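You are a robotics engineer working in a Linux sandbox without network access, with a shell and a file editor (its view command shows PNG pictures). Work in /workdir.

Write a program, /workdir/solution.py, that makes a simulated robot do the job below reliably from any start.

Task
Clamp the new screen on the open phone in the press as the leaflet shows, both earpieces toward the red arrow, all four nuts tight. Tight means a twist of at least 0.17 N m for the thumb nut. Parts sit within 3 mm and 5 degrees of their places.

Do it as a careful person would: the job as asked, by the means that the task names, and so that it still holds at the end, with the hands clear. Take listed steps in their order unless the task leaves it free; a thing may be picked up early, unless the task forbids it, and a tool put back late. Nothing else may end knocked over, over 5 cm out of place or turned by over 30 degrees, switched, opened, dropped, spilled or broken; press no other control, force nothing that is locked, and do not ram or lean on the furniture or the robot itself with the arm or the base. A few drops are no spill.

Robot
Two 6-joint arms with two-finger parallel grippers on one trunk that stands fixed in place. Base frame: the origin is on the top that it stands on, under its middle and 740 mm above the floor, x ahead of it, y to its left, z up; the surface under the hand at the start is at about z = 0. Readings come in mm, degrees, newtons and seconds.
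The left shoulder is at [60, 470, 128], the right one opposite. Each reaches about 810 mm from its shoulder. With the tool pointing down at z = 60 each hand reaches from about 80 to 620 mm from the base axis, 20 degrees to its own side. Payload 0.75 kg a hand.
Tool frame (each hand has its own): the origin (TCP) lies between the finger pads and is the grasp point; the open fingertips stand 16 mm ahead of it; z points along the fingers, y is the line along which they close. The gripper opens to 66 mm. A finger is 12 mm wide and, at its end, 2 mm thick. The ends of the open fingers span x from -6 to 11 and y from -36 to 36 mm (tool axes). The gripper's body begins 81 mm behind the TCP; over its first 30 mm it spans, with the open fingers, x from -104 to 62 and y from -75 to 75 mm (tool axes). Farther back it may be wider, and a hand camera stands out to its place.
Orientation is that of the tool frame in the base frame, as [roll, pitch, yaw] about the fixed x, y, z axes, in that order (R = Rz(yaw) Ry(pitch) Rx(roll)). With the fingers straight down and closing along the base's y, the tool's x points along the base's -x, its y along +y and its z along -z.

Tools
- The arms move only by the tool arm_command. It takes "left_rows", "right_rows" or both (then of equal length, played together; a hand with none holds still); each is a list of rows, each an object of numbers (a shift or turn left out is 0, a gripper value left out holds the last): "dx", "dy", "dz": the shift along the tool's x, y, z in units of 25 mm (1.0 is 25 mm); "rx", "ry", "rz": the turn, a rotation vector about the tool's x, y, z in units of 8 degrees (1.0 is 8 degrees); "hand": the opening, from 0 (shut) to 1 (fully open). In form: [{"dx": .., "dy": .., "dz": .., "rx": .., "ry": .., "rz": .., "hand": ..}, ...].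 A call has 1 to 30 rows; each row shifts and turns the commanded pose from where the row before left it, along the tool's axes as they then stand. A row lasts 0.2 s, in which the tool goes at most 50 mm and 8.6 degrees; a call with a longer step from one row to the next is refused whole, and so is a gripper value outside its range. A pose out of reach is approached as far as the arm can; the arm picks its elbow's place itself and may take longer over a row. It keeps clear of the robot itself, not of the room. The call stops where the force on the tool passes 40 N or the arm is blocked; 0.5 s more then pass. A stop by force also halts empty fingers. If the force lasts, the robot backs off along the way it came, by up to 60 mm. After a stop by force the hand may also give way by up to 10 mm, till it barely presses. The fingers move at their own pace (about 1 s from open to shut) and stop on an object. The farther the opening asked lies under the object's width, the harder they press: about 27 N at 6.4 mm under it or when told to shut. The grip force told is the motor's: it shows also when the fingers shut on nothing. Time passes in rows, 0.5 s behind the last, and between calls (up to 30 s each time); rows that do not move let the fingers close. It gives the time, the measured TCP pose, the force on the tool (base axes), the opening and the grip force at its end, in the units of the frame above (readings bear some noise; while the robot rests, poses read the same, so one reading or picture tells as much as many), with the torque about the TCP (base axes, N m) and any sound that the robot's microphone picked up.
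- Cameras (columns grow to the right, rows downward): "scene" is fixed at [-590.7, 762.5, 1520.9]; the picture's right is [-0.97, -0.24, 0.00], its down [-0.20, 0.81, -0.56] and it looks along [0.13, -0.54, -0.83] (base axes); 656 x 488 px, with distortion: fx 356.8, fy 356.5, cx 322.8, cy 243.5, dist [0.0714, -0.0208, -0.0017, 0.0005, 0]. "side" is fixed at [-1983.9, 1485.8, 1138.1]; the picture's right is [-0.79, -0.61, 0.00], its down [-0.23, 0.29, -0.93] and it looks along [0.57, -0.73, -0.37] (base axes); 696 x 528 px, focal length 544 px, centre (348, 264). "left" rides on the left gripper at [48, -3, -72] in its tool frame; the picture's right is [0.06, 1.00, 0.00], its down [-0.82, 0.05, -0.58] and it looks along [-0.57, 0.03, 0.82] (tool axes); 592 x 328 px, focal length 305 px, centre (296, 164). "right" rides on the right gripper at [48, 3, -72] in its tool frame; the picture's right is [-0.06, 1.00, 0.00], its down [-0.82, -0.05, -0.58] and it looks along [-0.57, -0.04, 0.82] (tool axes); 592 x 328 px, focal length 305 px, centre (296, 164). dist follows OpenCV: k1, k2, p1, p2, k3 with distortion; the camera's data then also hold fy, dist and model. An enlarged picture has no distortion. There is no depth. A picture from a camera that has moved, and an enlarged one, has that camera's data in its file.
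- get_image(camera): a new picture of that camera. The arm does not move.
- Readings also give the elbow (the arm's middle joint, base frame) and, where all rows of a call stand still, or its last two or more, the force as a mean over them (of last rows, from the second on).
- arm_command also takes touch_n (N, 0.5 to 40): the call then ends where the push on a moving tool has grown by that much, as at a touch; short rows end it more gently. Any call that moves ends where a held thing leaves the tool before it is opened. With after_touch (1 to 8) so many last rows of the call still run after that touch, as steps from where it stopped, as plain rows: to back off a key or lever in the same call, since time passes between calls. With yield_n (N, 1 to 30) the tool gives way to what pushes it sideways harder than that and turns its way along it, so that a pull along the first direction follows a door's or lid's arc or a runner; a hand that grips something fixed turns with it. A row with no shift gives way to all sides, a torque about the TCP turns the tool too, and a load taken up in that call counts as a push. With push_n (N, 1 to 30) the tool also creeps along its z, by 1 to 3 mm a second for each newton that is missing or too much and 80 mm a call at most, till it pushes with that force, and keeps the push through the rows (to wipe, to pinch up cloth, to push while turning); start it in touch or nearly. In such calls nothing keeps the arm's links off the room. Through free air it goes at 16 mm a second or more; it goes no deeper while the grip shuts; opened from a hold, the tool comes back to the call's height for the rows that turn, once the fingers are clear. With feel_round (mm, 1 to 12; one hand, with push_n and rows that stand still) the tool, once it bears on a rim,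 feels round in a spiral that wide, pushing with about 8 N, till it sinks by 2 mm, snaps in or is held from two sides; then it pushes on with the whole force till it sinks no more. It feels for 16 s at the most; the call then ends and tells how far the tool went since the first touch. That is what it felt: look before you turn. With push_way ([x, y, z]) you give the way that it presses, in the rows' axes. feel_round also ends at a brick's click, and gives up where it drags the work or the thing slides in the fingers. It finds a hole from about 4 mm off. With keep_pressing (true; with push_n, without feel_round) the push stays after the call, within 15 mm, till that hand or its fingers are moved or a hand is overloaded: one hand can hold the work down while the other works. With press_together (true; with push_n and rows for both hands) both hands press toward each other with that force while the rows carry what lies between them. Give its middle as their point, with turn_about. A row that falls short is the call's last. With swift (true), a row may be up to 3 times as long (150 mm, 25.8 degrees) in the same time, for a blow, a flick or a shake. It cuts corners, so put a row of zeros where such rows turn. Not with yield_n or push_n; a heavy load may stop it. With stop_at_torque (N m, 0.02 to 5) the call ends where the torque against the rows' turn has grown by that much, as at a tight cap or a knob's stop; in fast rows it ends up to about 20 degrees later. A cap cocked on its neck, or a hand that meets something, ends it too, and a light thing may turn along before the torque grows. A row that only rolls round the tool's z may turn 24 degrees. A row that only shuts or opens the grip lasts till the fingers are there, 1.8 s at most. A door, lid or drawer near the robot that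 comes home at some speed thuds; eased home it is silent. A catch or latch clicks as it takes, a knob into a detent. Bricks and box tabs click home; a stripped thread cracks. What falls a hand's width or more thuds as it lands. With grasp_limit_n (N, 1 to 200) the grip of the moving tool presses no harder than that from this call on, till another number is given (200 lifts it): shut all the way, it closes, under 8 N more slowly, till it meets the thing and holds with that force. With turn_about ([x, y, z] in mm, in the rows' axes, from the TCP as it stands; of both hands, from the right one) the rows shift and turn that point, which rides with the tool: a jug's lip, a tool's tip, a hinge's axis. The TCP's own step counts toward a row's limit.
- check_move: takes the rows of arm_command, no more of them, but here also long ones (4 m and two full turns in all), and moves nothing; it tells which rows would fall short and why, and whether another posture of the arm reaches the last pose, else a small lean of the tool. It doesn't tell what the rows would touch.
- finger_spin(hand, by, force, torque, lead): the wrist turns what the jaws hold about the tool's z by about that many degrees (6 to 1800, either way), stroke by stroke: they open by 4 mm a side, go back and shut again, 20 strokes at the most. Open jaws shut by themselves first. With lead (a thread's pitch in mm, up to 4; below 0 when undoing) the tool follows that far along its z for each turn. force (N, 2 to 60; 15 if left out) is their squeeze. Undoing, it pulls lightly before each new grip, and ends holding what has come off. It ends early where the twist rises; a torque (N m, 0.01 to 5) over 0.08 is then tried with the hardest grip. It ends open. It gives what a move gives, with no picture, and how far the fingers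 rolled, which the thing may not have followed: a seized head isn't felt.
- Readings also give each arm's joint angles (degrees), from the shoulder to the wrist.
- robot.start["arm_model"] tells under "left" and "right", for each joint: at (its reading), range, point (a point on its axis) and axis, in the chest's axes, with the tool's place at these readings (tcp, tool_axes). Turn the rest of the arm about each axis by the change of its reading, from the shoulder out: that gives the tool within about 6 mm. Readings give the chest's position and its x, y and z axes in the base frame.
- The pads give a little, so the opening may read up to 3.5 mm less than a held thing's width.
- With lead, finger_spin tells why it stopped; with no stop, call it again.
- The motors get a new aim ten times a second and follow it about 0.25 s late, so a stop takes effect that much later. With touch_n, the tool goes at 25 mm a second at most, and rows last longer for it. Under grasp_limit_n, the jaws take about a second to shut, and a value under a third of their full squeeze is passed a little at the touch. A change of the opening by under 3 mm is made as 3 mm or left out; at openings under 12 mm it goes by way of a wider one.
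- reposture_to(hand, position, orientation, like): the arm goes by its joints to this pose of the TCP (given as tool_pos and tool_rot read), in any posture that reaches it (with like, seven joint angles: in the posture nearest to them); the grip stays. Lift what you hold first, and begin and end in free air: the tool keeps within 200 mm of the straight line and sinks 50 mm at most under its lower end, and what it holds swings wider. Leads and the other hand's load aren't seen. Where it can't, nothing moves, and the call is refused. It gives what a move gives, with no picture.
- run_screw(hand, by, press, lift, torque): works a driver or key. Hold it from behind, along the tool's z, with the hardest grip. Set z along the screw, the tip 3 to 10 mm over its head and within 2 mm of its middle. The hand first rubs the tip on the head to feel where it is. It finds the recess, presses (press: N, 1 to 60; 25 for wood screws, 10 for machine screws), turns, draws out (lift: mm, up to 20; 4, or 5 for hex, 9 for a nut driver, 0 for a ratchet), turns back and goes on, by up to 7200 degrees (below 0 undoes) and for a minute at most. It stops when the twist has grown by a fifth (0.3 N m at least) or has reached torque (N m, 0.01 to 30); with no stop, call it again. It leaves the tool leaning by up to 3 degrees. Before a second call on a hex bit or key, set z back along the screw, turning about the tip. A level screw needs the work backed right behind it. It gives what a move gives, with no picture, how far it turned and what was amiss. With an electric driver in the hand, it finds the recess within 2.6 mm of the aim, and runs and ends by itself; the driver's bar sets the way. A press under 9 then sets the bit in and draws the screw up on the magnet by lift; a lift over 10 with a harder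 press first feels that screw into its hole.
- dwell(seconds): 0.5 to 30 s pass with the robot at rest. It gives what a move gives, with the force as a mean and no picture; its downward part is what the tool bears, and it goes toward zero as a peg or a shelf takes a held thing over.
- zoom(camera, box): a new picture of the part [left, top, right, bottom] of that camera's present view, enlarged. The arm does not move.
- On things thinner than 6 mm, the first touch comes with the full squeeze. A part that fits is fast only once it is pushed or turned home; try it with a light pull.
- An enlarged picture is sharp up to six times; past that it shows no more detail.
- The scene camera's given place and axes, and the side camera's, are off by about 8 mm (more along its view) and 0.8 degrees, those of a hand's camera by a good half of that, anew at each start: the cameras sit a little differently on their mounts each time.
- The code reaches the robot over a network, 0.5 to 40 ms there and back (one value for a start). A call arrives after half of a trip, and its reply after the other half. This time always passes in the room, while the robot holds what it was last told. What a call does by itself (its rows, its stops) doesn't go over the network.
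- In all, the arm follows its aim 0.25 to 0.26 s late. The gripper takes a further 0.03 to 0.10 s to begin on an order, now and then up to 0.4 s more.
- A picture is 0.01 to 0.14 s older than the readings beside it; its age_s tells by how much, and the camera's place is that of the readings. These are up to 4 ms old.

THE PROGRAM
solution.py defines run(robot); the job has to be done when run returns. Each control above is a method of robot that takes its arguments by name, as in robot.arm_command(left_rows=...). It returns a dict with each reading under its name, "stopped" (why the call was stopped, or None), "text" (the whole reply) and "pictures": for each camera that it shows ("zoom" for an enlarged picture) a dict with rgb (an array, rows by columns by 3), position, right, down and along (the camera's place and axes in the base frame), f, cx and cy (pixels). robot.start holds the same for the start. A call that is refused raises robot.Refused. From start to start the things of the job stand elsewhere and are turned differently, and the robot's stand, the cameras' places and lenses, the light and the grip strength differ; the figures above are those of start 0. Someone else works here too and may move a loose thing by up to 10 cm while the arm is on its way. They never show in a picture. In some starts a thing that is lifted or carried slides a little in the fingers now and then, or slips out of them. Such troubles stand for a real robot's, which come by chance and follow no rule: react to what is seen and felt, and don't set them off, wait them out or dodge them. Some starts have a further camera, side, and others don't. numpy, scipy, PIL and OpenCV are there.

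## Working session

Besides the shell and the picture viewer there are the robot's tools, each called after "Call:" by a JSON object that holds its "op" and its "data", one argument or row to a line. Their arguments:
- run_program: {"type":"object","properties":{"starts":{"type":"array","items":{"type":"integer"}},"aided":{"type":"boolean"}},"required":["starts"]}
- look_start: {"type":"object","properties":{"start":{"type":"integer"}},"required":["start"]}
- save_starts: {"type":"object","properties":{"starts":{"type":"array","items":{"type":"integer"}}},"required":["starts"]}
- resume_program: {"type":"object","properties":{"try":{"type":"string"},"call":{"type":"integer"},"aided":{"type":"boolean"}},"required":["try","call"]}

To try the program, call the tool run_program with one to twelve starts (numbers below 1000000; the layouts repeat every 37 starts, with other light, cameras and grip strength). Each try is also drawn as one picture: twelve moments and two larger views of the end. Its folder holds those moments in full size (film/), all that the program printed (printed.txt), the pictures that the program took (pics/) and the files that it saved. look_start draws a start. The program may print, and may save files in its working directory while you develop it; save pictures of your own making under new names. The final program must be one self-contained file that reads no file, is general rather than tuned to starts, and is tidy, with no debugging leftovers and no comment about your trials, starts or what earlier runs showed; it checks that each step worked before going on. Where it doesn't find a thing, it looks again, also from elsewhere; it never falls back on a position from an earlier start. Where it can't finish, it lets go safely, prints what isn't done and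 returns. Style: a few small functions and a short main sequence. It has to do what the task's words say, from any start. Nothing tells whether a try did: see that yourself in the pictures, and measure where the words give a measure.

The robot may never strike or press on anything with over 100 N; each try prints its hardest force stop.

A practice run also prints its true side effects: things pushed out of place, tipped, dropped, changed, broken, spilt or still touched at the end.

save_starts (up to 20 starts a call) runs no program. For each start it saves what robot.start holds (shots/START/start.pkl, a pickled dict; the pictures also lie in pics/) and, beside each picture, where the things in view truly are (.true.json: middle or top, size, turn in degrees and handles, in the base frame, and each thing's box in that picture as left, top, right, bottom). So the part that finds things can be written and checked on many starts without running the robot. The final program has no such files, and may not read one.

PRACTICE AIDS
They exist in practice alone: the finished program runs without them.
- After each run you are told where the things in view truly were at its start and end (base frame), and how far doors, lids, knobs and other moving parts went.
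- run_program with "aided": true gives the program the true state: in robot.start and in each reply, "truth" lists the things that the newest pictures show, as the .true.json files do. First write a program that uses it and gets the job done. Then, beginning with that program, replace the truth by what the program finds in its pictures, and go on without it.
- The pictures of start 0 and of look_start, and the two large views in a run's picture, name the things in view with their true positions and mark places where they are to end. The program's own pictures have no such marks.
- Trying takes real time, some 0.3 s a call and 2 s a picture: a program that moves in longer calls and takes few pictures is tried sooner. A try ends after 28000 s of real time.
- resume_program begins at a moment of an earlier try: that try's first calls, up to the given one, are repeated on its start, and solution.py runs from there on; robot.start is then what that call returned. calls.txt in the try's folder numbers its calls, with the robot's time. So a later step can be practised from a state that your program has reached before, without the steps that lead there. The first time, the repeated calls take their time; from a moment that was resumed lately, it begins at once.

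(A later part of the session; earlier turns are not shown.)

```bash
cd /workdir/dev; cat src/50_world.py src/55_search.py src/60_bench.py
```

```text
# ---------------------------------------------------------------- things and the room they take

class Kind:
    """A kind of thing: its size, its looks, and how it is gripped."""

    def __init__(self, name, size, radius, shape=None, turns=(0, 180), hold=0, bite=0, count=1):
        self.name, self.size, self.radius, self.shape, self.count = name, np.array(size, float), radius, shape, count
        self.turns = np.array([flat(yaw=turn) for turn in turns])  # the turns that leave it the same
        self.hold, self.bite = hold, bite  # depth of the grip's middle, and how far the fingertips go past it

    def lying(self, roll=0, yaw=0):
        """The pose of one that is rolled over this far, with its middle at the origin."""
        return flat(yaw=yaw) @ pose(turn=(roll, 0, 0)) @ flat(z=self.size[2] / 2)


ROUND = range(0, 360, 30)
PIN = Kind('guide pin', (10, 10, 44), 5, pin_shape(42), ROUND, 12, 10, 4)
BED = Kind('bed', (121.5, 57.4, 8), 7, slab_shape(RED), hold=3, bite=3.8)
PHONE = Kind('phone', (121.5, 57.4, 8), 7, slab_shape(BLUE, marks=PHONE_MARKS), [0], 3, 3.8)
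SCREEN = Kind('screen', (121.5, 57.4, 2.6), 7, slab_shape(ANY, marks=SCREEN_MARKS), [0], 1.5, 3)
PAD = Kind('pad', (121.5, 57.4, 8), 7, slab_shape(GREEN), hold=3, bite=3.8)
PLATE = Kind('pressure plate', (121.5, 57.4, 8), 7, slab_shape(ANY), hold=3, bite=3.8)
BAR = Kind('clamp bar', (89.6, 17.6, 10), 2, BAR_TOP, hold=4, bite=4.5, count=2)
NUT = Kind('thumb nut', (25, 25, 14), 12.5, nut_shape, range(15, 360, 30), 4.5, 5.5, 4)
PARTS = [BED, PHONE, SCREEN, PAD, BAR, PLATE, NUT, PIN]
PRESS = Kind('press', (200, 120, PRESS_TOP), 6.5, press_shape, [0])
STUD = Kind('stud', (6, 6, STUD_HEIGHT), 3)
RACK = Kind('rack', (150, 80, 14), 4, face(oblong(150, 80, 4, 4, WOOD)))
TRAY = Kind('tray', (230, 220, 6), 4, face(oblong(230, 220, 4, 6, WOOD)))
LEAFLET = Kind('leaflet', (420, 328, 10), 0)
LEAFLET_SLOPE = pose(turn=(54, 0, 0)) @ flat(y=LEAFLET.size[1] / 2)  # from its foot to its middle
TRAY_RESTS = 14  # the parts lie on blocks of this height
RACK_HOLES = [(x, y, 34) for y in (20, -20) for x in (57, 19, -19, -57)]
TABLE = Kind('table', (4000, 4000, 100), 0)


class Thing:
    def __init__(self, kind, frame):
        self.kind, self.pose, self.seated = kind, frame, False

    def distance(self, points):
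        """How far points are outside the thing (below zero: inside)."""
        half, radius = self.kind.size / 2, self.kind.radius
        beyond = abs(apply(inv(self.pose), points) + half * UP) - half + [radius, radius, 0]
        beside = norm(np.maximum(beyond[..., :2], 0), axis=-1) + np.minimum(beyond[..., :2].max(-1), 0) - radius
        return np.hypot(np.maximum(beside, 0), np.maximum(beyond[..., 2], 0)) + np.minimum(np.maximum(beside, beyond[..., 2]), 0)

    @property
    def middle(self):
        return apply(self.pose, -self.kind.size[2] / 2 * UP)

    def points(self, margin=0):
        """Points on and in the thing, grown by a margin."""
        half, radius = self.kind.size / 2, self.kind.radius
        points = lattice(-half - margin, half + margin, 9)
        corners = points[:, :2] - np.clip(points[:, :2], radius - half[:2], half[:2] - radius)
        points[:, :2] -= unit(corners) * np.maximum(norm(corners, axis=1, keepdims=True) - radius - margin, 0)
        return apply(self.pose, points - half * UP)


def lattice(low, high, pitch):
    axes = [np.linspace(a, b, 2 + int((b - a) / pitch)) for a, b in zip(low, high)]
    return np.stack(np.meshgrid(*axes), -1).reshape(-1, 3)


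def post(x, y, radius, height):
    return Thing(Kind('post', (2 * radius, 2 * radius, height), radius), flat(x, y, height))


TIP, PAD_MIDDLE = 16.4, 1.5
FINGER_SECTIONS = np.array([[-81, -40, 35, 42], [-45, -24, 28, 24], [-20, -9, 18, 13], [TIP, -5, 9, 2.5]])  # z, x, x, thickness
FINGER = np.vstack([lattice((back, 0, z), (front, thickness, z), 6 if z > -40 else 16) for z in np.r_[TIP:-40:-5, -45:-82:-12]
                    for back, front, thickness in [[np.interp(z, *FINGER_SECTIONS[:, [0, k]].T) for k in (1, 2, 3)]]])
HAND = np.vstack([lattice((-108, -79, -111), (66, 79, -77), 18), lattice((32, -20, -77), (66, 20, -54), 18),
                  lattice((-45, -45, -240), (45, 45, -130), 30)])


def hand_points(opening):
    finger = FINGER + [0, opening / 2, 0]
    return np.vstack([finger, finger * [1, -1, 1], HAND])


def clearance(points, obstacles):
    """The least distance of points from the obstacles, up to 20 mm."""
    middle = points.mean(0)
    near = norm(points - middle, axis=1).max() + 20
    return min([thing.distance(points).min() for thing in obstacles if thing.distance(middle) < near] + [20])


# ---------------------------------------------------------------- searching pictures for things

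CELL, DIRECTIONS = 2.5, 24
GROUND = np.stack(np.meshgrid(np.arange(-40, 700, CELL), np.arange(-660, 560, CELL), [0.], indexing='ij'), -1)[:, :, 0]


def sharpness(view, points):
    """How well a view shows these points of a level plane."""
    rays = points - view.pose[:3, 3]
    return (view.shows(view.project(points)) & (rays @ view.pose[:3, 2] > 20)) * -rays[..., 2] / (rays ** 2).sum(-1)


class Chart:
    """The colour steps in one level plane, each cell as the two sharpest views show it."""

    def __init__(self, views, height):
        self.height, points = height, GROUND + height * UP
        weights = np.array([cv2.erode(sharpness(view, points).astype(np.float32), np.ones((3, 3))) for view in views])
        order = np.argsort(weights, 0)[:-3:-1]
        self.slopes = np.zeros((2, 3) + order.shape, np.float32)
        for number, view in enumerate(views):
            blur = max(CELL * view.f / (view.pose[2, 3] - height) / 3, .5)
            image = 2 * np.sqrt(sample(cv2.GaussianBlur(view.rgb, (0, 0), blur), view.project(points)) + 20)
            np.copyto(self.slopes, np.moveaxis(np.gradient(image, axis=(0, 1)), -1, 1)[:, :, None], where=order == number)
        weights = np.take_along_axis(weights, order, 0) ** 2
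        self.weights = weights / (weights.sum(0) + 1e-12)

    def response(self, direction, *tint):
        """Where edges with this outward direction and colour step lie, from 0 to 255."""
        across, along = np.tensordot(np.float32(about(2, direction * 360 / DIRECTIONS).T[:2, :2]), self.slopes, 1)
        step = np.tensordot(np.float32(tint), across, 1) if any(tint) else abs(across).mean(0)
        step = np.clip(step - abs(along).mean(0), 0, None)
        return np.pad(cv2.dilate(np.uint8(255 * (self.weights * step / (step + .35)).sum(0) + .5), np.ones((2, 2))), 100)

    def spots(self, shape, sweep, count):
        """The likeliest places of a shape, turned by up to sweep degrees: pairs of score and pose."""
        rows, response = shape(1e4 * UP + 1), functools.cache(self.response)
        rows = rows[::1 + len(rows) // 80]
        best, yaws = np.zeros((2,) + GROUND.shape[:2], np.float32)
        for yaw in np.arange(0, sweep, np.degrees(2 * CELL / norm(rows[:, :2], axis=1).max())):
            cells = (rows[:, :3] @ about(2, yaw).T / CELL + 100).round().astype(int)
            directions = ((np.degrees(np.arctan2(rows[:, 7], rows[:, 6])) + yaw) * DIRECTIONS / 360).round() % DIRECTIONS
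            score = np.zeros(best.shape, np.uint16)
            for (i, j, _), direction, tint in zip(cells, directions, rows[:, 9:]):
                score += response(direction, *tint)[i:i + best.shape[0], j:j + best.shape[1]]
            yaws[score > best], best = yaw, np.maximum(best, score)
        peaks = np.argwhere(best == cv2.dilate(best, np.ones((9, 9))))
        peaks = peaks[np.argsort(-best[tuple(peaks.T)])[:count]]
        return [(best[i, j] / 255 / len(rows), flat(*GROUND[i, j, :2] - CELL / 2, self.height, yaws[i, j])) for i, j in peaks]


# ---------------------------------------------------------------- planning

CRUISE = 100  # nothing that travels hangs lower than this
PITCHES = (0, -8, 8, -16, 16, -24, 24, -32, 32, -45, 45, -55, 55)


Move = collections.namedtuple('Move', 'arm grip opening target')


def grip_of(kind, pitch, bite, shift=0):
    """The tool's pose in the frame of a thing that it grips."""
    middle = 0 if kind is NUT and not pitch else PAD_MIDDLE
    return flat(shift, 0, -kind.hold) @ DOWN @ pose(turn=(0, pitch, 0)) @ flat(-middle, 0, bite - TIP)


class Bench:
    """The arms and all that stands around them."""

    def __init__(self, robot):
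        self.robot = robot
        self.arms = [Arm(robot, side) for side in ('right', 'left')]
        self.press, self.studs, self.things, self.surveys = None, [], [], 0
        self.hints, self.ghosts = [], []  # where parts may stand, and finds that a close look did not bear out
        self.fixtures = [Thing(TABLE, flat()), post(0, 0, 52, 50), post(0, 0, 36, 100), post(0, 0, 26, 600)]
        for arm in self.arms:
            x, y, _ = arm.links.shoulder
            self.fixtures += [post(x, y, 109, 20), post(x, y, 67, 170)]
            arm.home = flat(x + 260, y, 230) @ DOWN

    def loose(self, kind):
        return [thing for thing in self.things if thing.kind is kind and not thing.seated]

    def missing(self, kind):
        return kind.count - sum(thing.kind is kind for thing in self.things)

    def nearest(self, frame):
        return min(self.arms, key=lambda arm: norm(arm.links.shoulder - frame[:3, 3]))

    def vacant(self, place, kind=NUT):
        return not any(thing.kind is kind and thing.seated and apart(thing.pose, place) < 5 for thing in self.things)

    def tall(self):
        return [thing for thing in self.obstacles() if thing.kind is not TABLE and thing.points()[:, 2].max() > CRUISE - 10]

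    def obstacles(self, but=None):
        return [thing for thing in self.fixtures + self.things if thing is not but and not any(thing is arm.load for arm in self.arms)]

    def strain(self, arm, tools):
        """How awkward poses are for an arm (infinite out of reach)."""
        q = arm.joints_for(tools)
        tilt = np.degrees(np.arccos(np.clip(-tools[..., 2, 2], -1, 1)))
        cost = tilt / 8 + abs(q[..., 5]) / 90 + np.maximum(60 - q[..., 2], 0) / 7
        return np.where(arm.reaches(tools, WORK_ELBOW) & (tilt < 60) & (abs(tools[..., 2, 1]) < .3), cost, np.inf)

    def best_pose(self, arm, tools, lift, opening, obstacles):
        """Cost and index of the best among poses that the hand comes down to from lift mm above."""
        costs = np.maximum(self.strain(arm, tools), self.strain(arm, raised(tools, lift)))
        points, best = hand_points(opening), (np.inf, 0)
        for index in np.argsort(costs):
            if costs[index] >= best[0]:
                break
            hand = apply(tools[index], points)
            if clearance(hand, obstacles) > .7 and arm.keeps_clear(tools[index]):
                best = min(best, (costs[index] + max(7 - clearance(hand + 6 * UP, obstacles), 0) / 2, index))
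        return best

    def plan(self, thing, targets, lift, arms, upright=False):
        """The best move that carries a thing to one of these targets, or None.  upright: with the tool along its z."""
        kind, obstacles, width, best = thing.kind, self.obstacles(thing), thing.kind.size[1], (np.inf, None)
        lean = max(lean_of(thing.pose), lean_of(targets[0]))
        pitches = [0] if upright else PITCHES if lean < 15 else sorted(range(-174, 181, 6), key=abs)
        shifts = (0, 12, -12, 24, -24) if kind.size[0] > 50 else [0]
        sets = [kind.turns] if len(kind.turns) > 1 else [kind.turns, kind.turns @ flat(yaw=180)]
        for shallow, gap, shift, pitch, arm, turns in itertools.product((0, 1.5, 3, 5, 8, 11), (6, 3.5), shifts, pitches, arms, sets):
            cost = abs(shift) / 5 + shallow / 3 + (6 - gap) / 3
            if cost + (abs(pitch) / 4 if lean < 15 else 0) >= best[0] or shallow > kind.bite + 2.5:
                continue
            grip, opening = grip_of(kind, pitch, kind.bite - shallow, shift), min(width + 2 * gap, FULL_OPENING)
            places = (targets[:, None] @ turns).reshape(-1, 4, 4)
            if cost + self.strain(arm, places @ grip).min() >= best[0]:
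                continue
            take, i = self.best_pose(arm, thing.pose @ turns @ grip, min(lift, 15), opening, obstacles)
            if cost + take < best[0]:
                put, j = self.best_pose(arm, places @ grip, lift, width + 6, obstacles)
                if cost + take + put < best[0]:
                    best = cost + take + put, Move(arm, turns[i] @ grip, opening, places[j] @ inv(turns[i]))
        return best[1]

    def plan_aside(self, thing, arms):
        """The best move that sets a thing down in a free place near the press, as upright as it can, or None."""
        kind, spots = thing.kind, lattice((110, -420, 10), (410, 300, 10), 20)[::2]
        room = np.min([other.distance(spots) for other in self.obstacles(thing) if other.kind is not TABLE], 0)
        spots = spots[(room > norm(kind.size[:2]) / 2 + 22) & (norm(spots - thing.middle, axis=1) > 35)] * [1, 1, 0]
        shoulder = self.nearest(next((stud for stud in self.studs if self.vacant(stud)), self.press) if kind is NUT else self.press).links.shoulder
        spots = spots[np.argsort(np.maximum(norm(spots - shoulder, axis=1), 500) + norm(spots - thing.middle, axis=1) / 4)]
        lean = lean_of(thing.pose)
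        for roll, batch in itertools.product((90, 98) if lean > 115 else (0, 18) if lean > 60 else [0], np.array_split(spots[:80], 8)):
            stances = [kind.lying(roll, yaw) @ kind.turns[0] for yaw in range(0, 360 if roll else 180 if kind.size[0] > 50 else 1, 30)]
            height = -Thing(kind, stances[0]).points()[:, 2].min()
            targets = [pose(spot + height * UP) @ stance for spot in batch for stance in stances]
            move = targets and self.plan(thing, np.array(targets), 15, arms)
            if move:
                return move

    def plan_push(self, thing, arm):
        """The pose of the shut fingers and the shift that best push a thing out into the open, or None."""
        kind, obstacles = thing.kind, self.obstacles()
        rim = lowered(oblong(*kind.size[:2], min(kind.radius, kind.size[1] / 2 - .1), 9), kind.size[2] - 5.5)
        places, ways = apply(thing.pose, rim[:, :3] + 12 * rim[:, 6:9]), -rim[:, 6:9] @ thing.pose[:3, :3].T * [1, 1, 0]
        rooms = np.min([other.distance(thing.middle + 45 * ways) for other in self.fixtures if other.kind is not TABLE], 0)
        levers = abs(np.cross(places - thing.middle, ways)[:, 2])
        tips = np.array([flat(yaw=yaw) @ DOWN @ pose(turn=(0, pitch, 0)) @ flat(-PAD_MIDDLE, 0, -TIP)
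                         for yaw in range(0, 360, 20) for pitch in (0, -16, 16, -32, 32)])
        for index in np.argsort(levers / 5 - rooms):
            tools = pose(places[index]) @ tips
            cost, best = self.best_pose(arm, tools, 15, 0, obstacles)
            if cost < np.inf:
                return tools[best], 55 * ways[index]

    # ------------------------------------------------------------ moving about

    def outline(self, arm, opening=None):
        """Points of the hand and its load, in the tool's frame."""
        points = hand_points(max(opening or 0, arm.opening))
        return np.vstack([points, Thing(arm.load.kind, arm.hold).points()]) if arm.load else points

    def travel(self, arm, goal, opening=None):
        """Go up, across and down to a pose; the other arm makes room first."""
        for other in self.arms:
            if other is not arm and apart(other.tool, other.home) > 30:
                self.cross(other, other.home)
        self.cross(arm, goal, opening)

    def cross(self, arm, goal, opening=None):
        points, tall = self.outline(arm, opening), self.tall()
        start, end = (arm.leaned(raised(tool, max(CRUISE - apply(tool, points)[:, 2].min(), 0))) for tool in (arm.tool, goal))
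        if start[2, 3] > arm.tool[2, 3] + 3:
            arm.glide(start, 20)
        hubs = [pose(arm.links.shoulder * [1, .55, 0] + [190, 0, max(tool[2, 3], 160)] - tool[:3, 3]) @ tool for tool in (start, end)]
        courses = [sum((arm.course(a, b) for a, b in zip(stops, stops[1:])), [])
                   for stops in ([start, end], [start, hubs[0], end], [start, hubs[1], end], [start, *hubs, end])]
        rooms = [min(clearance(apply(arm.tool_at(q), points), tall) for q in course) for course in courses[:1]]
        if rooms[0] < 15:
            rooms += [min(clearance(apply(arm.tool_at(q), points), tall) for q in course) - 3 for course in courses[1:]]
            log('   rooms', np.array(rooms))
        arrived = arm.follow(courses[np.argmax(rooms)], opening) and arm.glide(goal, 15)
        if not (arrived or arm.q[2] < TRAVEL_ELBOW + 10 and norm(arm.tool[:3, 3] - goal[:3, 3]) < 70 and arm.glide(goal, 10)):
            raise Trouble('the %s arm was stopped on its way' % arm.side)

    def vantages(self, arm, point, distance=190):
        cases = itertools.product(range(-150, 151, 30), (0, -15, 15, -30), (0,))
        tools = np.array([vantage(arm, point, bearing(arm, point) + yaw, pitch, roll, distance) for yaw, pitch, roll in cases])
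        points, obstacles = self.outline(arm, FULL_OPENING), self.obstacles()
        return np.array([tool for tool in tools[arm.reaches(tools)]
                         if clearance(apply(tool, points), obstacles) > 10 and arm.keeps_clear(tool)])
```

```bash
cd /workdir/dev; cat src/65_stock.py src/66_survey.py src/70_handling.py
```

```text
# ---------------------------------------------------------------- taking stock

LEVELS = [((10, 21), (3, 3, .7, .3, .3, 3), True),  # chart heights and doubt for parts that rest level,
          (range(10, 90, 11), (4, 4, 4, 8, 8, 4), False)]  # and for those that lean or have fallen


def best_views(bench, views, point):
    """The three views that show a point best."""
    sharp, tall = np.array([sharpness(view, point[None])[0] for view in views]), bench.tall()
    seeing = (views[i] for i in np.argsort(-sharp) if sharp[i])
    return list(itertools.islice((view for view in seeing if clearance(np.linspace(point, view.pose[:3, 3], 40), tall) > 0), 3))


def block(views, thing, others, within=60):
    """Tell the views what may hide a part of this thing."""
    near = [other for other in others if other.kind is not TABLE and other.distance(thing.points()).min() < within]
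    for view in views:
        view.blockers = near


def overlaps(thing, others, depth):
    """Whether a thing reaches this deep into another one, or another's middle lies in it."""
    points = thing.points(-thing.kind.radius / 3)
    return any(other.distance(points).min() < -depth or thing.distance(other.middle) < 0
               or other.distance(thing.middle) < 1 for other in others)


def examine(bench, thing, guesses, views, doubt):
    """The best fit of a thing's shape from these guesses."""
    block(views, thing, [other for other in bench.obstacles(thing) if other.kind is not STUD or thing.kind is not NUT], 40)
    return max((Fit(thing.kind.shape, guess, views, doubt) for guess in guesses), key=lambda fit: fit.merit)


def support(things, point):
    """The height of the topmost of these things at a place."""
    return max(TRAY_RESTS if thing.kind is TRAY else thing.pose[2, 3] for thing in things
               if thing.distance(np.r_[point[:2], thing.pose[2, 3]]) < 3)


def admit(bench, kind, candidates, views, doubt, solid):
    """Add the best of some candidates, pairs of score and pose, to the things that are known."""
    rated = []
    for score, frame in candidates:
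        seeing = best_views(bench, views, Thing(kind, frame).middle)
        if seeing:
            fit = examine(bench, Thing(kind, frame), [frame, frame @ flat(yaw=180)][:1 + (len(kind.turns) == 1)], seeing, doubt)
            doubts = sum(ghost.kind is kind and apart(ghost.pose, fit.pose) < 10 for ghost in bench.ghosts)
            rated.append((score + fit.merit - .2 * doubts, Thing(kind, fit.pose), score))
        if len(rated) > 2 * kind.count + 3:
            break
    for rating, thing, score in sorted(rated, key=lambda pair: -pair[0]):
        log('   candidate', kind.name, thing.pose[:3, 3].round(), round(lean_of(thing.pose)), round(rating, 2), round(score, 2), overlaps(thing, solid + bench.things, 3))
        double = kind is NUT and any(norm((other.middle - thing.middle)[:2]) < 17 for other in bench.things if other.kind is NUT)
        if bench.missing(kind) and rating > (1.1 if kind is NUT else 1.25) and not (double or overlaps(thing, solid + bench.things, 3)):
            bench.things.append(thing)


def candidates(bench, kind, charts, resting):
    """The likeliest free places in some charts."""
    height = kind.size.min()
    lying = flat(z=-height / 2) @ kind.lying(90 if kind is PIN else 0)
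    sweep = 1 if kind is NUT else 360 / min(len(kind.turns), 2)
    spots = [spot for chart in charts for spot in chart.spots(placed(kind.shape, lying), sweep, 50)]
    grounds = bench.fixtures + [thing for thing in bench.things if thing.seated or kind is NUT is not thing.kind]
    for score, frame in sorted(spots, key=lambda spot: -spot[0]):
        drop = frame[2, 3] - height - support(grounds, frame[:3, 3]) if resting else 0
        frame = raised(frame, -drop) @ lying
        if abs(drop) < 9 and not overlaps(Thing(kind, frame), bench.obstacles(), 4):
            yield score, frame


def take_stock(bench, views):
    """Find the loose parts: first where they were last known, then all over the bench."""
    known = [(.55, thing) for thing in bench.things if not thing.seated] + [(.75, thing) for thing in bench.hints]
    bench.things = [thing for thing in bench.things if thing.seated]
    chart = functools.cache(lambda height: Chart(views, height))
    for kind in PARTS:
        admit(bench, kind, [(score, thing.pose) for score, thing in known if thing.kind is kind], views, (2, 2, 1, .5, .5, 3), [])
    for (heights, doubt, resting), kind in itertools.product(LEVELS, PARTS):
        if bench.missing(kind):
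            admit(bench, kind, candidates(bench, kind, map(chart, heights), resting), views, doubt, bench.fixtures)
    log('STOCK', [(t.kind.name[-4:], *t.middle.round().astype(int).tolist(), round(lean_of(t.pose))) for t in bench.things if not t.seated and t.kind is not PIN], 'missing', [k.name for k in PARTS if bench.missing(k)])
    DATA.append(('stock', [pack(v) for v in views] if bench.surveys > 1 else None, [(t.kind.name, t.pose, t.seated) for t in bench.things]))


def find_fixtures(views, known):
    """The leaflet, the tray and the rack."""
    chart, found = Chart(views, 10), []
    for kind, shape, sweep in ((LEAFLET, LEAFLET_FOOT, 360), (TRAY, TRAY.shape, 180), (RACK, RACK.shape, 180)):
        spot = next(spot for _, spot in chart.spots(shape, sweep, 50) if clearance(spot[None, :3, 3], known + found) > 5)
        fit = Fit(shape, spot, views, (4, 4, 4, .1, .1, 2))
        log('  fixture', kind.name, twist(inv(known[0].pose) @ fit.pose).round(), round(fit.merit, 2))
        if fit.merit < .3:
            raise Trouble('the %s is not to be seen' % kind.name)
        frame = flat(*fit.pose[:2, 3], kind.size[2], yaw_of(fit.pose))
        found.append(Thing(kind, frame @ LEAFLET_SLOPE if kind is LEAFLET else frame))
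    return found


# ---------------------------------------------------------------- looking around

SURVEY_SHIFTS = np.array([[0, 0, 0], [-35, -70, 0], [25, 70, 0], [-60, 50, -20], [20, -30, -20]])


def look_around(bench):
    """Pictures of the whole bench: each hand rolls its camera round above one half, each time from elsewhere."""
    views, shift = [], SURVEY_SHIFTS[bench.surveys % len(SURVEY_SHIFTS)]
    bench.surveys += 1
    for arm in bench.arms:
        side = np.sign(arm.links.shoulder[1])
        place = np.array([270, 220 * side - 50, 240]) + shift
        for yaw in (150, 90, 30, -30, -90, -150):
            bench.travel(arm, flat(*place, bearing(arm, place) - side * yaw) @ DOWN, FULL_OPENING)
            views.append(arm.picture())
    return views


def search_press(views):
    """The press's pose as the best of these views shows it, or None."""
    fits = [sight(press_shape, spot @ flat(yaw=yaw), view, (12, 12, 8, 3, 3, 3))[0] for view in views
            for _, spot in Chart([view], PRESS_TOP).spots(press_shape, 360, 2) for yaw in (0, 180)]
    best = max(fits, key=lambda fit: fit.count * fit.match)
    return best.pose if best.match > .7 and best.count > 60 else None


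def calibrate_on_press(bench, press, survey):
    """Look at the press from many sides with each hand, and calibrate by that; returns the press's pose."""
    views, fingers = {arm: [] for arm in bench.arms}, {}
    for arm in bench.arms[::-1]:
        for number, tool in enumerate(calibration_poses(arm, press)):
            if number:
                arm.glide(tool)
            else:
                bench.travel(arm, tool)
            views[arm].append(arm.picture())
        fingers[arm] = sight_fingers(views[arm] + [view for view in survey if view.arm is arm])
    for attempt in range(3):
        sightings = {arm: [seen for view in views[arm] for seen in [sight_press(view, press)] if seen] for arm in bench.arms}
        log('sightings', [len(seen) for seen in sightings.values()], [f is not None for f in fingers.values()])
        for arm in bench.arms:
            if len(sightings[arm]) < 3:
                finds = ((view, search_press([view])) for view in views[arm])
                sightings[arm] = [seen for view, at in finds if at is not None for seen in [sight_press(view, at)] if seen]
        if min(map(len, sightings.values())) < (6 if attempt == 2 else 1):
            raise Trouble('the press is not seen well enough')
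        press, close = calibrate(press, sightings, fingers), sum(views.values(), [])
        for view in close + survey:
            view.place()
        press = max(press, press @ flat(yaw=180), key=lambda at: Fit(press_shape, at, close, [.5] * 6, [3, 2], False).count)
    KEEP.update(sv=[pack(v) for v in survey], cv=[pack(v) for v in close], press=press, cal={a.side: (a.offsets, a.mount, a.base) for a in bench.arms})
    return press


def stud_frame(bench, top):
    """The top of a stud, leaned by the few degrees that the nearer arm needs to reach a nut on it."""
    frame = bench.nearest(top).leaned(pose(top[:3, 3] + 25 * UP) @ DOWN, WORK_ELBOW) @ inv(DOWN)
    frame[:3, 3] = top[:3, 3]
    return frame


def get_bearings(bench):
    """Find the press, calibrate the arms on it, and find all else."""
    survey = look_around(bench)
    rough = search_press(survey)
    if rough is None:
        raise Trouble('the press is not to be seen')
    press = calibrate_on_press(bench, flat(*rough[:2, 3], PRESS_TOP, yaw_of(rough)), survey)
    fixtures = [Thing(PRESS, press)] + [Thing(STUD, press @ flat(*at, STUD_HEIGHT)) for at in STUDS]
    fixtures += find_fixtures(survey, fixtures)
    bench.press, bench.fixtures = press, bench.fixtures + fixtures
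    bench.studs = [stud_frame(bench, thing.pose) for thing in fixtures if thing.kind is STUD]
    bench.hints = ([Thing(PIN, fixtures[-1].pose @ flat(*at)) for at in RACK_HOLES]
                   + [Thing(PIN, press @ flat(*at, PIN_HEIGHT)) for at in HOLES])
    take_stock(bench, survey)
    if any(map(bench.missing, PARTS)):
        take_stock(bench, survey + look_around(bench))
    return True


# ---------------------------------------------------------------- taking things up and setting them down

PADS = flat(PAD_MIDDLE, 0, 10)  # a held thing pivots about this point of the tool
NUDGES = [(0, 0), (0, 0), (.8, 0), (-.8, 0), (0, .8), (0, -.8), (1.2, 1.2), (-1.2, -1.2)]


def refit(bench, thing, views, shift, tilt, others=()):
    """Correct a thing's pose by these views; False if they do not show it there.  others: further guesses."""
    doubt = (shift, shift, shift, tilt, tilt, 10 if thing.kind is NUT else tilt)
    fit = examine(bench, thing, [thing.pose, *others], views, doubt)
    log('  refit', thing.kind.name, twist(inv(thing.pose) @ fit.pose).round(1), 'z', fit.pose[2, 3].round(1), 'lean', round(lean_of(fit.pose)), round(fit.match, 2), round(fit.worst, 2), int(fit.count))
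    DATA.append(('refit', thing.kind.name, thing.pose, fit.pose, doubt, [pack(view) for view in views], names(views[0].blockers), fit.merit))
    rivals = [other for other in bench.things if other is not thing]
    least = .37 if thing.kind is NUT and apart(fit.pose, bench.press) < 140 else .55  # little contrast against the press
    if fit.merit > least and fit.worst > least - .13 and not overlaps(Thing(thing.kind, fit.pose), rivals, 4):
        thing.pose = fit.pose
    return thing.pose is fit.pose


def identify(bench, thing, view):
    """Find out just how a thing lies that is known only roughly; False if it is not there."""
    kind, middle = thing.kind, pose(thing.middle)
    if kind is not NUT:
        return refit(bench, thing, [view], 4, 3) or refit(bench, thing, [view], 6, 10)
    flipped = middle @ kind.lying(180)
    if refit(bench, thing, [view], 3.5, 3, [middle @ kind.lying(), flipped]) and thing_matches(thing, view):
        return True
    return refit(bench, thing, [view], 4, 12, [raised(middle, 4) @ kind.lying(roll, yaw)
                                               for roll in (30, 60, 90, 120, 150) for yaw in range(0, 360, 30)])


def thing_matches(thing, view):
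    return Fit(thing.kind.shape, thing.pose, [view], [.1] * 6, [2], False).match > .78


def look_over(bench, arm, thing, tool):
    """Look closely at a thing and its neighbours, from near a pose of the tool; returns the view."""
    vantages = bench.vantages(arm, thing.middle)
    if not len(vantages):
        raise Trouble('the %s cannot be looked at' % thing.kind.name)
    nearness = abs(arm.joints_for(vantages) - arm.joints_for(tool)) @ [1, 1, 1, 1, 1, .5]
    for vantage_point in vantages[np.argsort(nearness)[[0, min(5, len(vantages) - 1)]]]:
        view = view_from(bench, arm, vantage_point, thing)
        if identify(bench, thing, view):
            for other in bench.things:
                if other is not thing and not other.seated and other.kind is NUT and thing.distance(other.middle) < 35:
                    identify(bench, other, view)
            if thing.kind is NUT and 45 < lean_of(thing.pose) < 135:
                find_collar(bench, arm, thing, view, vantages)
            return view
    bench.ghosts.append(thing)
    raise Trouble('the %s is not where it was' % thing.kind.name)


def view_from(bench, arm, tool, thing):
    bench.travel(arm, tool, FULL_OPENING)
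    return arm.close_up(thing.points(30))


def find_collar(bench, arm, nut, view, vantages):
    """Settle which end of a nut on its side has the collar, by looking at it from both ends."""
    sides = ((vantages @ arm.mount)[:, :3, 3] - nut.middle) @ nut.pose[:3, 2]
    views = [view_from(bench, arm, vantages[index], nut) for index in (sides.argmin(), sides.argmax())]
    refit(bench, nut, views + [view], 2, 4, [nut.pose @ pose((0, 0, -NUT_HEAD_HEIGHT), (180, 0, 0))])


def check_grip(arm, kind):
    if not -4.5 < arm.opening - kind.size[1] < 2.5:
        raise Trouble('the fingers do not hold the %s' % kind.name)


def refit_hold(bench, arm, slide):
    """Correct where the load sits in the fingers, in which it may have slid that far; returns how far it has pivoted."""
    kind, shape = arm.load.kind, arm.load.kind.shape
    check_grip(arm, kind)
    if kind in (BED, PAD):
        shape = slab_shape(RED if kind is BED else GREEN, arm.opening + .4)
    held = Thing(kind, arm.tool @ arm.hold)
    view = arm.close_up(held.points(6))
    block([view], held, bench.obstacles(), 20)
    for wide in (1, 3):
        doubt = np.array([slide * wide, .6, 1.5 * wide, 1, 5 * wide, 8 if kind is NUT else 1.5])
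        fit = Fit(placed(shape, inv(PADS) @ arm.hold), view.tool @ PADS, [view], doubt)
        change = inv(view.tool @ PADS) @ fit.pose
        log('  hold', twist(change).round(1), round(fit.match, 2), int(fit.count), 'opening', arm.opening)
        DATA.append(('hold', kind.name, held.pose, fit.pose @ inv(PADS) @ arm.hold, None, [pack(view)], names(view.blockers), fit.merit))
        if fit.match > .6 and fit.count > 13:
            arm.hold = PADS @ change @ inv(PADS) @ arm.hold
            return twist(change)[4]
    return 0


def pick_up(bench, thing, move, view):
    arm, kind = move.arm, thing.kind
    bench.travel(arm, arm.leaned(raised(thing.pose @ move.grip, 32)), move.opening)
    near = arm.close_up(thing.points(8))
    if not (refit(bench, thing, [view, near], 1.5, 1.5) or refit(bench, thing, [near], 1.5, 1)):
        raise Trouble('the %s is no longer where it was' % kind.name)
    tool = thing.pose @ move.grip
    arm.hover(raised(tool, min(thing.points()[:, 2].max() - apply(tool, TIP * UP)[2] + 4, 24)), .9)
    if not arm.sink(tool, 9):
        raise Trouble('the fingers do not get down beside the %s' % kind.name)
    arm.set_fingers(0)
    log('  shut', arm.opening, arm.tool[:3, 3] - tool[:3, 3], arm.reply[arm.side + '_finger_force'])
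    check_grip(arm, kind)
    slip = twist(inv(arm.tool) @ tool) * [1, 0, 1, 0, 1, 0]
    arm.load, arm.hold = thing, pose(slip[:3], slip[3:]) @ inv(move.grip)
    arm.rise(15)


def lower_into(bench, arm, target, gates=()):
    """Bring the load down to its place.  gates: how high above that its underside enters something narrow."""
    kind, top, between_pins = arm.load.kind, max([*gates, 2]), len(gates) > 1
    foot = -kind.size[2] * UP
    bench.travel(arm, arm.leaned(raised(target @ inv(arm.hold), top + 13)))
    for nudge in NUDGES:
        refit_hold(bench, arm, 2.5)
        goal = pose(arm.shift * between_pins + [*nudge, 0]) @ target @ inv(arm.hold)
        if not arm.reaches(goal, WORK_ELBOW - 8):
            break
        arm.hover(raised(goal, top + 3.5), .45 if gates else 1.5, apply(arm.hold, foot))
        for gate in gates:
            sunk, pivot = arm.sink(raised(goal, max(gate - 5, 0))), refit_hold(bench, arm, .8)
            log('  gate', gate, sunk, apply(inv(target) @ arm.tool @ arm.hold, foot) - foot, arm.shift)
            if not sunk or abs(pivot) > 3:
                break
        else:
            arm.sink(raised(goal, -2))
            if arm.tool[2, 3] < goal[2, 3] + 3.5 or not gates:
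                return
        if between_pins and abs(pivot) > 3 and gate != top:
            arm.shift = arm.shift - np.sign(pivot) * .7 * unit(arm.tool[:3, 0] * [1, 1, 0])
        arm.rise(goal[2, 3] + top + 9 - arm.tool[2, 3])
    raise Trouble('the %s does not go into its place' % kind.name)


def let_go(arm):
    """Open the fingers and draw the hand clear."""
    if arm.load:
        arm.load.pose, arm.load = arm.tool @ arm.hold, None
    arm.set_fingers(arm.opening + 10)
    arm.glide(arm.leaned(raised(arm.tool, 14), WORK_ELBOW), 3)
    arm.glide(arm.leaned(raised(arm.tool, 38)), 15, FULL_OPENING)


def put_aside(bench, thing):
    """Move a thing to a free place, where it is easy to take; False if it cannot be gripped."""
    move = bench.plan_aside(thing, bench.arms)
    if not move:
        return False
    log('ASIDE', thing.kind.name, move.arm.side, thing.middle.round(), round(lean_of(thing.pose)), move.arm.reply['clock'])
    view = look_over(bench, move.arm, thing, thing.pose @ move.grip)
    move = bench.plan_aside(thing, [move.arm])
    if move and not riders(bench, thing):
        log('  grip', twist(move.grip @ DOWN).round(), move.opening, 'to', twist(move.target).round())
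        pick_up(bench, thing, move, view)
        lower_into(bench, move.arm, move.target)
        let_go(move.arm)
    return True


def push_out(bench, thing):
    """Push a thing that the fingers cannot get round out into the open; False if they find no room for that."""
    arm = bench.nearest(thing.pose)
    push = bench.plan_push(thing, arm)
    if push:
        look_over(bench, arm, thing, push[0])
        push = bench.plan_push(thing, arm)
    if not push:
        return False
    tool, shift = push
    log('PUSH', thing.kind.name, thing.middle.round(), twist(tool @ DOWN).round(), shift.round(), arm.reply['clock'])
    bench.travel(arm, raised(tool, 32), 0)
    arm.hover(raised(tool, 16), 1.5)
    if arm.sink(tool, 9):
        arm.glide(pose(shift) @ tool, 4)
    let_go(arm)
    take_stock(bench, look_around(bench))
    return True


def neighbours(bench, thing, within):
    """The loose things near a thing, nearest first."""
    gaps = {other: thing.distance(other.points()).min() for other in bench.things
            if other is not thing and not other.seated}
    return sorted((other for other in gaps if gaps[other] < within), key=gaps.get)


def riders(bench, thing):
    """The things that lie on a thing or lean on it."""
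    return [other for other in neighbours(bench, thing, 3.5) if apply(inv(thing.pose), other.middle)[2] > 1 and other.middle[2] > thing.middle[2] + 3]
```

```bash
cd /workdir/dev; cat src/75_nuts.py src/80_job.py; cat d6.py; cat x5.py
```

```text
# ---------------------------------------------------------------- turning the nuts
# The pose of a nut on its stud is reckoned from its turns, with x along a pair of the flats that the fingers hold.

THREAD_PITCH, NUT_OPENING, ACROSS_FLATS = 1, 42, 22.2
FLATS = np.array([flat(yaw=yaw) for yaw in range(0, 360, 45)])
NUT_SET, NUT_NEAR, NUT_HOME = 11.4, 6.4, 5.4  # a nut's top above its stud's: set on, just clear of the bar, and tight
ROUND_TURN, WIND_UP = 90, 6  # how far a nut is turned at a time under load, and how far the fingers give
SNUG, STALL = .13, .5  # N m: the rise in twist that ends a fast stroke, and the reading that ends a slow one
HAND_STIFFNESS = .045  # N m per degree


def stud_of(bench, nut):
    return min(bench.studs, key=lambda stud: apart(stud, nut.pose))


def height_of(bench, nut):
    return nut.pose[2, 3] - stud_of(bench, nut)[2, 3]


def roll_range(bench, arm, nut):
    """Between which angles the last joint can roll, from where it is, with the hand above a nut."""
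    low, high = arm.links.limits[:, 5] + [14, -10]
    q, points, tall = arm.joints_for(raised(arm.tool, nut.pose[2, 3] + 6 - arm.tool[2, 3])), hand_points(NUT_OPENING), bench.tall()
    blocked = [roll for roll in np.arange(low, high, 10) if clearance(apply(arm.tool_at(np.r_[q[:5], roll]), points), tall) < 5]
    return (max([low] + [roll + 10 for roll in blocked if roll < q[5]]),
            min([high] + [roll - 10 for roll in blocked if roll >= q[5]]))


def turn_nut(bench, arm, nut, degrees, **limits):
    """False if the twist stopped the turn."""
    before = arm.q[5]
    free = arm.roll(degrees, **limits)
    turned = arm.q[5] - before
    nut.pose = nut.pose @ flat(z=-min(THREAD_PITCH * turned / 360, height_of(bench, nut) - NUT_HOME), yaw=-turned)
    if limits: log('   turn %.0f' % turned, free, 'q6 %.0f' % arm.q[5], 'tq', arm.reply[arm.side + '_ft_torque'][2], 'op', arm.opening, (inv(nut.pose) @ arm.tool @ flat(z=6.4))[:3, 3].round(1), arm.reply[arm.side + '_contact_force'], arm.reply['clock'])
    return free


def regrip(arm, nut, low):
    """Open the fingers, roll them back as far as low and shut them on two flats of the nut."""
    for _ in range(4):
        tools = nut.pose @ FLATS @ grip_of(NUT, 0, NUT.bite)
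        rolls = arm.joints_for(tools)[:, 5]
        first = np.where(rolls > low, rolls, np.inf).argmin()
        if abs(arm.opening - NUT_OPENING) > 3:
            arm.set_fingers(NUT_OPENING)
        arm.roll(rolls[first] - arm.q[5])
        arm.hover(tools[first], 1.1)
        arm.set_fingers(0)
        log('  regrip', arm.opening, 'q6 %.0f' % arm.q[5])
        nut.seated = abs(arm.opening - NUT.size[1]) < 4.5
        if not nut.seated:
            raise Trouble('the fingers do not find a nut on its stud')
        if arm.opening < ACROSS_FLATS + .8:
            return
        nut.pose = nut.pose @ flat(yaw=17)


def reach_for(bench, nut):
    """Take a hand above a nut on its stud; returns the arm and the angles between which it can roll."""
    move = bench.plan(nut, nut.pose[None], 4, bench.arms, True)
    if not move:
        raise Trouble('a nut is out of reach')
    log('SCREW', move.arm.side, nut.pose[:3, 3].round(1), move.arm.reply['clock'])
    bench.travel(move.arm, move.arm.leaned(raised(nut.pose @ move.grip, 20)), NUT_OPENING)
    return move.arm, *roll_range(bench, move.arm, nut)


def check_nut(bench, arm, nut):
    """See that a nut is on its stud; False if not at the height reckoned, which is then corrected."""
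    reckoned = nut.pose
    nut.seated = refit(bench, nut, [arm.close_up(nut.points(10))], 2, 1.5) and apart(nut.pose, reckoned) < 4
    if not nut.seated:
        raise Trouble('a nut is not on its stud')
    error = nut.pose[2, 3] - reckoned[2, 3]
    log('  nut', (nut.pose - reckoned)[:3, 3], 'reckoned %.2f' % (reckoned - stud_of(bench, nut))[2, 3])
    nut.pose = reckoned if abs(error) < 1.6 else raised(reckoned, error)
    return abs(error) < 1.6


def start_nut(bench, arm, place):
    """Turn the nut that the hand has set on a stud into the thread."""
    nut, arm.load = arm.load, None
    nut.pose, nut.seated = place @ flat(yaw=yaw_of(inv(place) @ arm.tool)), True
    turn_nut(bench, arm, nut, roll_range(bench, arm, nut)[1] - arm.q[5], stop_at_torque=SNUG)
    let_go(arm)
    check_nut(bench, arm, nut)


def run_down(bench, nut):
    """Spin a nut down to just above its bar."""
    arm, low, high = reach_for(bench, nut)
    while (left := (height_of(bench, nut) - NUT_NEAR) * 360 / THREAD_PITCH) > 15:
        regrip(arm, nut, max(low, min(high - left - 45, -left / 2)))
        if not turn_nut(bench, arm, nut, min(left, high - arm.q[5]), stop_at_torque=SNUG):
            break
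    let_go(arm)
    check_nut(bench, arm, nut)


def tighten(bench, nut):
    """Turn a nut on in small steps until it stalls, by ROUND_TURN at most; True if it did not give at all."""
    arm, low, high = reach_for(bench, nut)
    regrip(arm, nut, max(low, min(arm.q[5] - 25, high - ROUND_TURN - 45)))
    start, opening, torque, stalled = arm.q[5], arm.opening, 0, False
    trace = []
    while arm.q[5] < min(start + ROUND_TURN, high) - 4 and not stalled and len(trace) < 40:
        turn_nut(bench, arm, nut, np.clip((STALL + .08 - torque) / HAND_STIFFNESS, 2.5, 9))
        torque = arm.reply[arm.side + '_ft_torque'][2]
        stalled = torque > STALL or torque > STALL - .15 and arm.opening > opening + .6
        trace.append('%.0f:%.2f' % (arm.q[5] - start, torque))
    log('TQ', *trace, 'op', opening, arm.opening, stalled)
    firm = stalled and arm.q[5] - start < 2.5 * WIND_UP
    nut.pose = nut.pose @ flat(yaw=WIND_UP * stalled)
    let_go(arm)
    return firm and check_nut(bench, arm, nut)


def tighten_nuts(bench, nuts):
    """One round of the nuts, crosswise, so that the stack stays level; True if none of them gave any more."""
    places = {nut: apply(inv(bench.press), nut.middle) for nut in nuts}
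    order = sorted(nuts, key=lambda nut: (places[nut][0] * places[nut][1] > 0, places[nut][0] > 0))
    return all([tighten(bench, nut) for nut in order])


# ---------------------------------------------------------------- the job

def assembly(press, studs):
    """The leaflet's steps: each kind of part with its places and its gates (see lower_into)."""
    steps, height = [(PIN, [press @ flat(*at, PIN_HEIGHT) for at in HOLES], [12])], 0
    for kind in (BED, PHONE, SCREEN, PAD, PLATE):
        steps.append((kind, [press @ flat(z=height + kind.size[2])], [STUD_HEIGHT - height, PIN_HEIGHT - height]))
        height += kind.size[2]
    steps.append((BAR, [press @ flat(x, 0, height + BAR.size[2], 90) for x, _ in STUDS[::2]], [STUD_HEIGHT - height]))
    steps.append((NUT, [stud @ flat(z=NUT_SET) for stud in studs], [NUT.size[2] - NUT_SET]))
    return steps


def sits_at(thing, place):
    """Whether a thing is seen to sit in a place; if so, it counts as seated there."""
    kind = thing.kind
    errors = [twist(inv(place @ turn) @ thing.pose) for turn in kind.turns]
    x, y, z, *tilt, yaw = min(errors, key=lambda error: abs(error[5]))
    log('  sits', kind.name, np.round([x, y, z, *tilt, yaw], 1))
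    if kind in (PIN, NUT):
        thing.seated = np.hypot(x, y) < 3 and -9 < z < 3 and norm(tilt) < 7
    else:
        thing.seated = np.hypot(x, y) < 4 and abs(z) < 3.2 and norm([*tilt, yaw]) < 2.8
    if thing.seated:
        thing.pose = on_axis(place, thing.pose) if kind is NUT else place
    return thing.seated


def make_way(bench, thing):
    """Move what keeps a thing from being carried to its place: what lies on it, itself, or its neighbours."""
    others = riders(bench, thing) or [thing] + neighbours(bench, thing, 25)
    if not (any(put_aside(bench, other) for other in others) or push_out(bench, others[0])):
        raise Trouble('the %s cannot be gripped' % others[0].kind.name)


def install(bench, kind, places, gates):
    """Do the next thing toward filling these places; True once they are all filled."""
    free = np.array([place for place in places if bench.vacant(place, kind)])
    if not len(free):
        return True
    things = sorted(bench.loose(kind), key=lambda thing: (lean_of(thing.pose) > 15, apart(thing.pose, bench.press)))
    if not things:
        raise Trouble('a %s is not to be seen' % kind.name)
    plan = functools.partial(bench.plan, targets=free, lift=gates[0] + 3.5, upright=kind is NUT)
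    moves = ((thing, plan(thing, arms=bench.arms)) for thing in things if not riders(bench, thing))
    thing, move = next((pair for pair in moves if pair[1]), (things[0], None))
    if not move:
        return make_way(bench, thing)
    arm = move.arm
    log('PICK', kind.name, arm.side, arm.reply['clock'])
    view = look_over(bench, arm, thing, thing.pose @ move.grip)
    if sits_at(thing, min(free, key=lambda place: apart(place, thing.pose))) or riders(bench, thing):
        return False
    move = plan(thing, arms=[arm])
    if not move:
        return False
    log('  grip', twist(move.grip @ DOWN).round(), move.opening, arm.joints_for(thing.pose @ move.grip).round(), arm.joints_for(move.target @ move.grip).round())
    pick_up(bench, thing, move, view)
    lower_into(bench, arm, move.target, gates)
    place = min(free, key=lambda place: apart(place, move.target))
    if kind is NUT:
        start_nut(bench, arm, place)
    else:
        let_go(arm)
        thing.pose = move.target
        if not (refit(bench, thing, [arm.close_up(thing.points(10))], 1.3, 1.5) and sits_at(thing, place)):
            raise Trouble('the %s does not sit in its place' % kind.name)
    log('DONE', kind.name, arm.reply['clock'])


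def clamp(bench, *step):
    """Do the next thing toward four tight nuts; True once they are tight."""
    nuts = [thing for thing in bench.things if thing.kind is NUT and thing.seated]
    high = [nut for nut in nuts if height_of(bench, nut) > NUT_NEAR + 1]
    if high:
        return run_down(bench, high[0])
    return install(bench, *step) and tighten_nuts(bench, nuts)


def free_hands(bench):
    """Put back what a hand still holds, and take the hands clear."""
    for arm in bench.arms:
        arm.bias, arm.shift = np.zeros(6), np.zeros(3)
        thing, arm.load = arm.load, None
        arm.read(bench.robot.dwell(seconds=1))
        arm.sync()
        if thing and abs(arm.opening - thing.kind.size[1]) < 4.5:
            arm.load = thing
            with contextlib.suppress(Trouble):
                lower_into(bench, arm, thing.pose, [10] if thing.kind is PIN and lean_of(thing.pose) < 15 else [])
        elif thing:
            thing.pose = arm.tool @ arm.hold
        if apart(arm.tool, arm.home) > 30 or arm.opening < 60:
            let_go(arm)
            bench.cross(arm, arm.home, FULL_OPENING)


def persist(bench, step, *details):
    """Repeat a step until it is done; after any trouble, free the hands and take stock anew."""
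    troubles = []
    for _ in range(45):
        try:
            if troubles and troubles[-1]:
                free_hands(bench)
                if bench.press is not None:
                    take_stock(bench, look_around(bench))
                troubles.append(None)
            if step(bench, *details):
                return
        except Trouble as trouble:
            log('TROUBLE', trouble, max(arm.reply['clock'] for arm in bench.arms))
            troubles.append(trouble)
            if sum(map(bool, troubles)) > 7:
                raise
    raise Trouble('a step does not come to an end')


def run(robot):
    bench = Bench(robot)
    try:
        free_hands(bench)
        persist(bench, get_bearings)
        *stack, nuts = assembly(bench.press, bench.studs)
        for step in stack:
            persist(bench, install, *step)
        persist(bench, clamp, *nuts)
        log('FINISHED')
    except Trouble as trouble:
        seated = [thing.kind for thing in bench.things if thing.seated]
        left = [kind.name for kind in PARTS if seated.count(kind) < kind.count]
        print('Not done: %s, as %s.' % (', '.join(left + ['tightening the nuts']), trouble))
    except Exception:
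        import traceback; log(traceback.format_exc()); print(traceback.format_exc()[-600:])
    pickle.dump(dict(KEEP, start={k: (v if k != 'pictures' else {c: {x: y for x, y in p.items() if x != 'rgb'} for c, p in v.items()}) for k, v in robot.start.items()}, data=DATA, fixtures=names(bench.fixtures)), open('log.pkl', 'wb'))
    with contextlib.suppress(Trouble):
        free_hands(bench)
from d2 import *
import lib
def mk(st):
    run='018' if os.path.exists(f'../runs/018_start{st}') else '016'
    D,A,un=load(f'../runs/{run}_start{st}/log.pkl');V=[un(p) for p in D['sv']];b=Bench(FakeRobot(D['start']));b.arms=[A['right'],A['left']];P=b.press=D['press']
    for a in b.arms: x,y,_=a.links.shoulder; a.home=flat(x+260,y,230)@DOWN
    fx=[Thing(PRESS,P)]+[Thing(STUD,P@flat(*at,STUD_HEIGHT)) for at in STUDS]
    T=[(KINDS[t['name']],truth_pose(t)) for t in D.get('truth',D['start']['truth']) if t['name'] in KINDS];return b,V,T,D,un,fx
def stocked(st):
    b,V,T,D,un,fx=mk(st);fx+=find_fixtures(V,fx);b.fixtures+=fx
    b.hints=[Thing(PIN,fx[-1].pose@flat(*at)) for at in RACK_HOLES]+[Thing(PIN,b.press@flat(*at,PIN_HEIGHT)) for at in HOLES]
    take_stock(b,V);return b,V,T,D,un
if __name__=='__main__':
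  for st in map(int,sys.argv[1:]):
    L=[];lib.log=lambda *a:L.append(a)
    t0=time.time();b,V,T,D,un=stocked(st)
    pickle.dump(([(t.kind.name,t.pose) for t in b.things],[(t.kind.name,t.pose) for t in b.fixtures[8:]]),open(f'/tmp/stock{st}.pkl','wb'))
    err=[(t.kind.name[-4:],round(min([norm(Thing(k,q).middle-t.middle) for k,q in T if k is t.kind] or [-1]))) for t in b.things if t.kind is not PIN]
    print('==',st,'%.0fs'%(time.time()-t0),[float(a[3]) for a in L if 'fixture' in a[0]],'missing',[k.name for k in PARTS if b.missing(k)],[e for e in err if e[1]>4],flush=True)

FLATS=np.array([flat(yaw=22.5+45*k) for k in range(8)])
def regrip(arm, nut, low):
    for _ in range(4):
        tools = nut.pose @ FLATS @ grip_of(NUT, 0, NUT.bite)
        rolls = arm.joints_for(tools)[:, 5]
        first = np.where(rolls > low, rolls, np.inf).argmin()
        arm.set_fingers(NUT_OPENING)
        arm.roll(rolls[first] - arm.q[5])
        arm.hover(tools[first], 1.1)
        arm.set_fingers(0)
        check_grip(arm, NUT)
        log('  regrip',arm.opening,'q6 %.0f'%arm.q[5])
        if arm.opening<23: return
        nut.pose=nut.pose@flat(yaw=30)
def tyaw(b,arm,at):
    T=b.robot.get_image(camera=arm.side)['truth'];t=min((t for t in T if t['name']=='thumb nut'),key=lambda t:norm(np.array(t['centre'][:2])-at[:2,3]))
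    return t['yaw'],t['centre']
def fix(b,arm,nut,tag=''):
    y,c=tyaw(b,arm,nut.pose)
    e=(nut.yaw0-nut.total-y+180)%360-180;nut.total+=e
    nut.pose=flat(*nut.pose[:3,3],y)
    log('TOTAL',tag,'%.0f'%nut.total,'yaw',y,c,'corr %.0f'%e,arm.reply['clock'])
def stepping(arm,nut,size,count,tag,stop=9):
    tq=[];q=arm.q[5]
    for i in range(count):
        arm.roll(size);tq.append(arm.reply[arm.side+'_ft_torque'][2])
        if abs(tq[-1])>stop:break
    d=arm.q[5]-q
    nut.pose=nut.pose@flat(z=-d/360,yaw=-d);nut.total+=d
    log(tag,*tq,'op',arm.opening,'q6 %.0f'%arm.q[5],arm.reply[arm.side+'_contact_force']);return abs(tq[-1])>stop
turn0=turn_nut
def run(robot):
  b=Bench(robot)
  try:
    free_hands(b);persist(b,get_bearings)
    places=assembly(b.press,b.studs)[-1];last={}
    def first(arm,nut,deg,**k):
        nut.yaw0,c=tyaw(b,arm,nut.pose);log('CATCH',nut.yaw0,c,arm.reply[arm.side+'_contact_force']);q=arm.q[5];turn0(arm,nut,deg,**k);nut.total=arm.q[5]-q;last.update(arm=arm,nut=nut)
    globals().update(turn_nut=first,screw=lambda *a:None)
    for k in range(4):
        last.clear()
        for _ in range(4):
            if last:break
            try: install(b,NUT,places[1],places[2])
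            except Trouble as e: log('TROUBLE',e);free_hands(b)
        arm,nut=last['arm'],last['nut'];nut.seated=True;stud=min(b.studs,key=lambda s:apart(s,nut.pose))
        nut.pose=stud@flat(z=11);fix(b,arm,nut,'first');tool=nut.pose@FLATS@grip_of(NUT,0,NUT.bite);tool=tool[abs(arm.joints_for(tool)[:,5]).argmin()]
        b.travel(arm,raised(tool,22),NUT_OPENING);arm.glide(raised(tool,12),5);low,high=roll_range(b,arm,nut)
        while 2070-nut.total>5:
            regrip(arm,nut,low);q=arm.q[5];ok=turn0(arm,nut,min(2070-nut.total,high-arm.q[5]),stop_at_torque=.2);nut.total+=arm.q[5]-q
            if not ok:break
        arm.set_fingers(NUT_OPENING);fix(b,arm,nut,'down');regrip(arm,nut,-150)
        if k==3: arm.jump(arm.aim_for(arm.joints_for(raised(arm.tool,4)),-DESCENT))
        stepping(arm,nut,4,60,'FWD',[.45,.25,.8,.45][k]);arm.set_fingers(NUT_OPENING);fix(b,arm,nut,'stop')
        regrip(arm,nut,0);stepping(arm,nut,-2,16,'UNDO');stepping(arm,nut,-10,4,'UNDO');stepping(arm,nut,4,30,'FWD',.45);arm.set_fingers(NUT_OPENING);fix(b,arm,nut,'again');arm.rise(30,8)
  except Exception:
    import traceback;log(traceback.format_exc());print(traceback.format_exc()[-500:])
```

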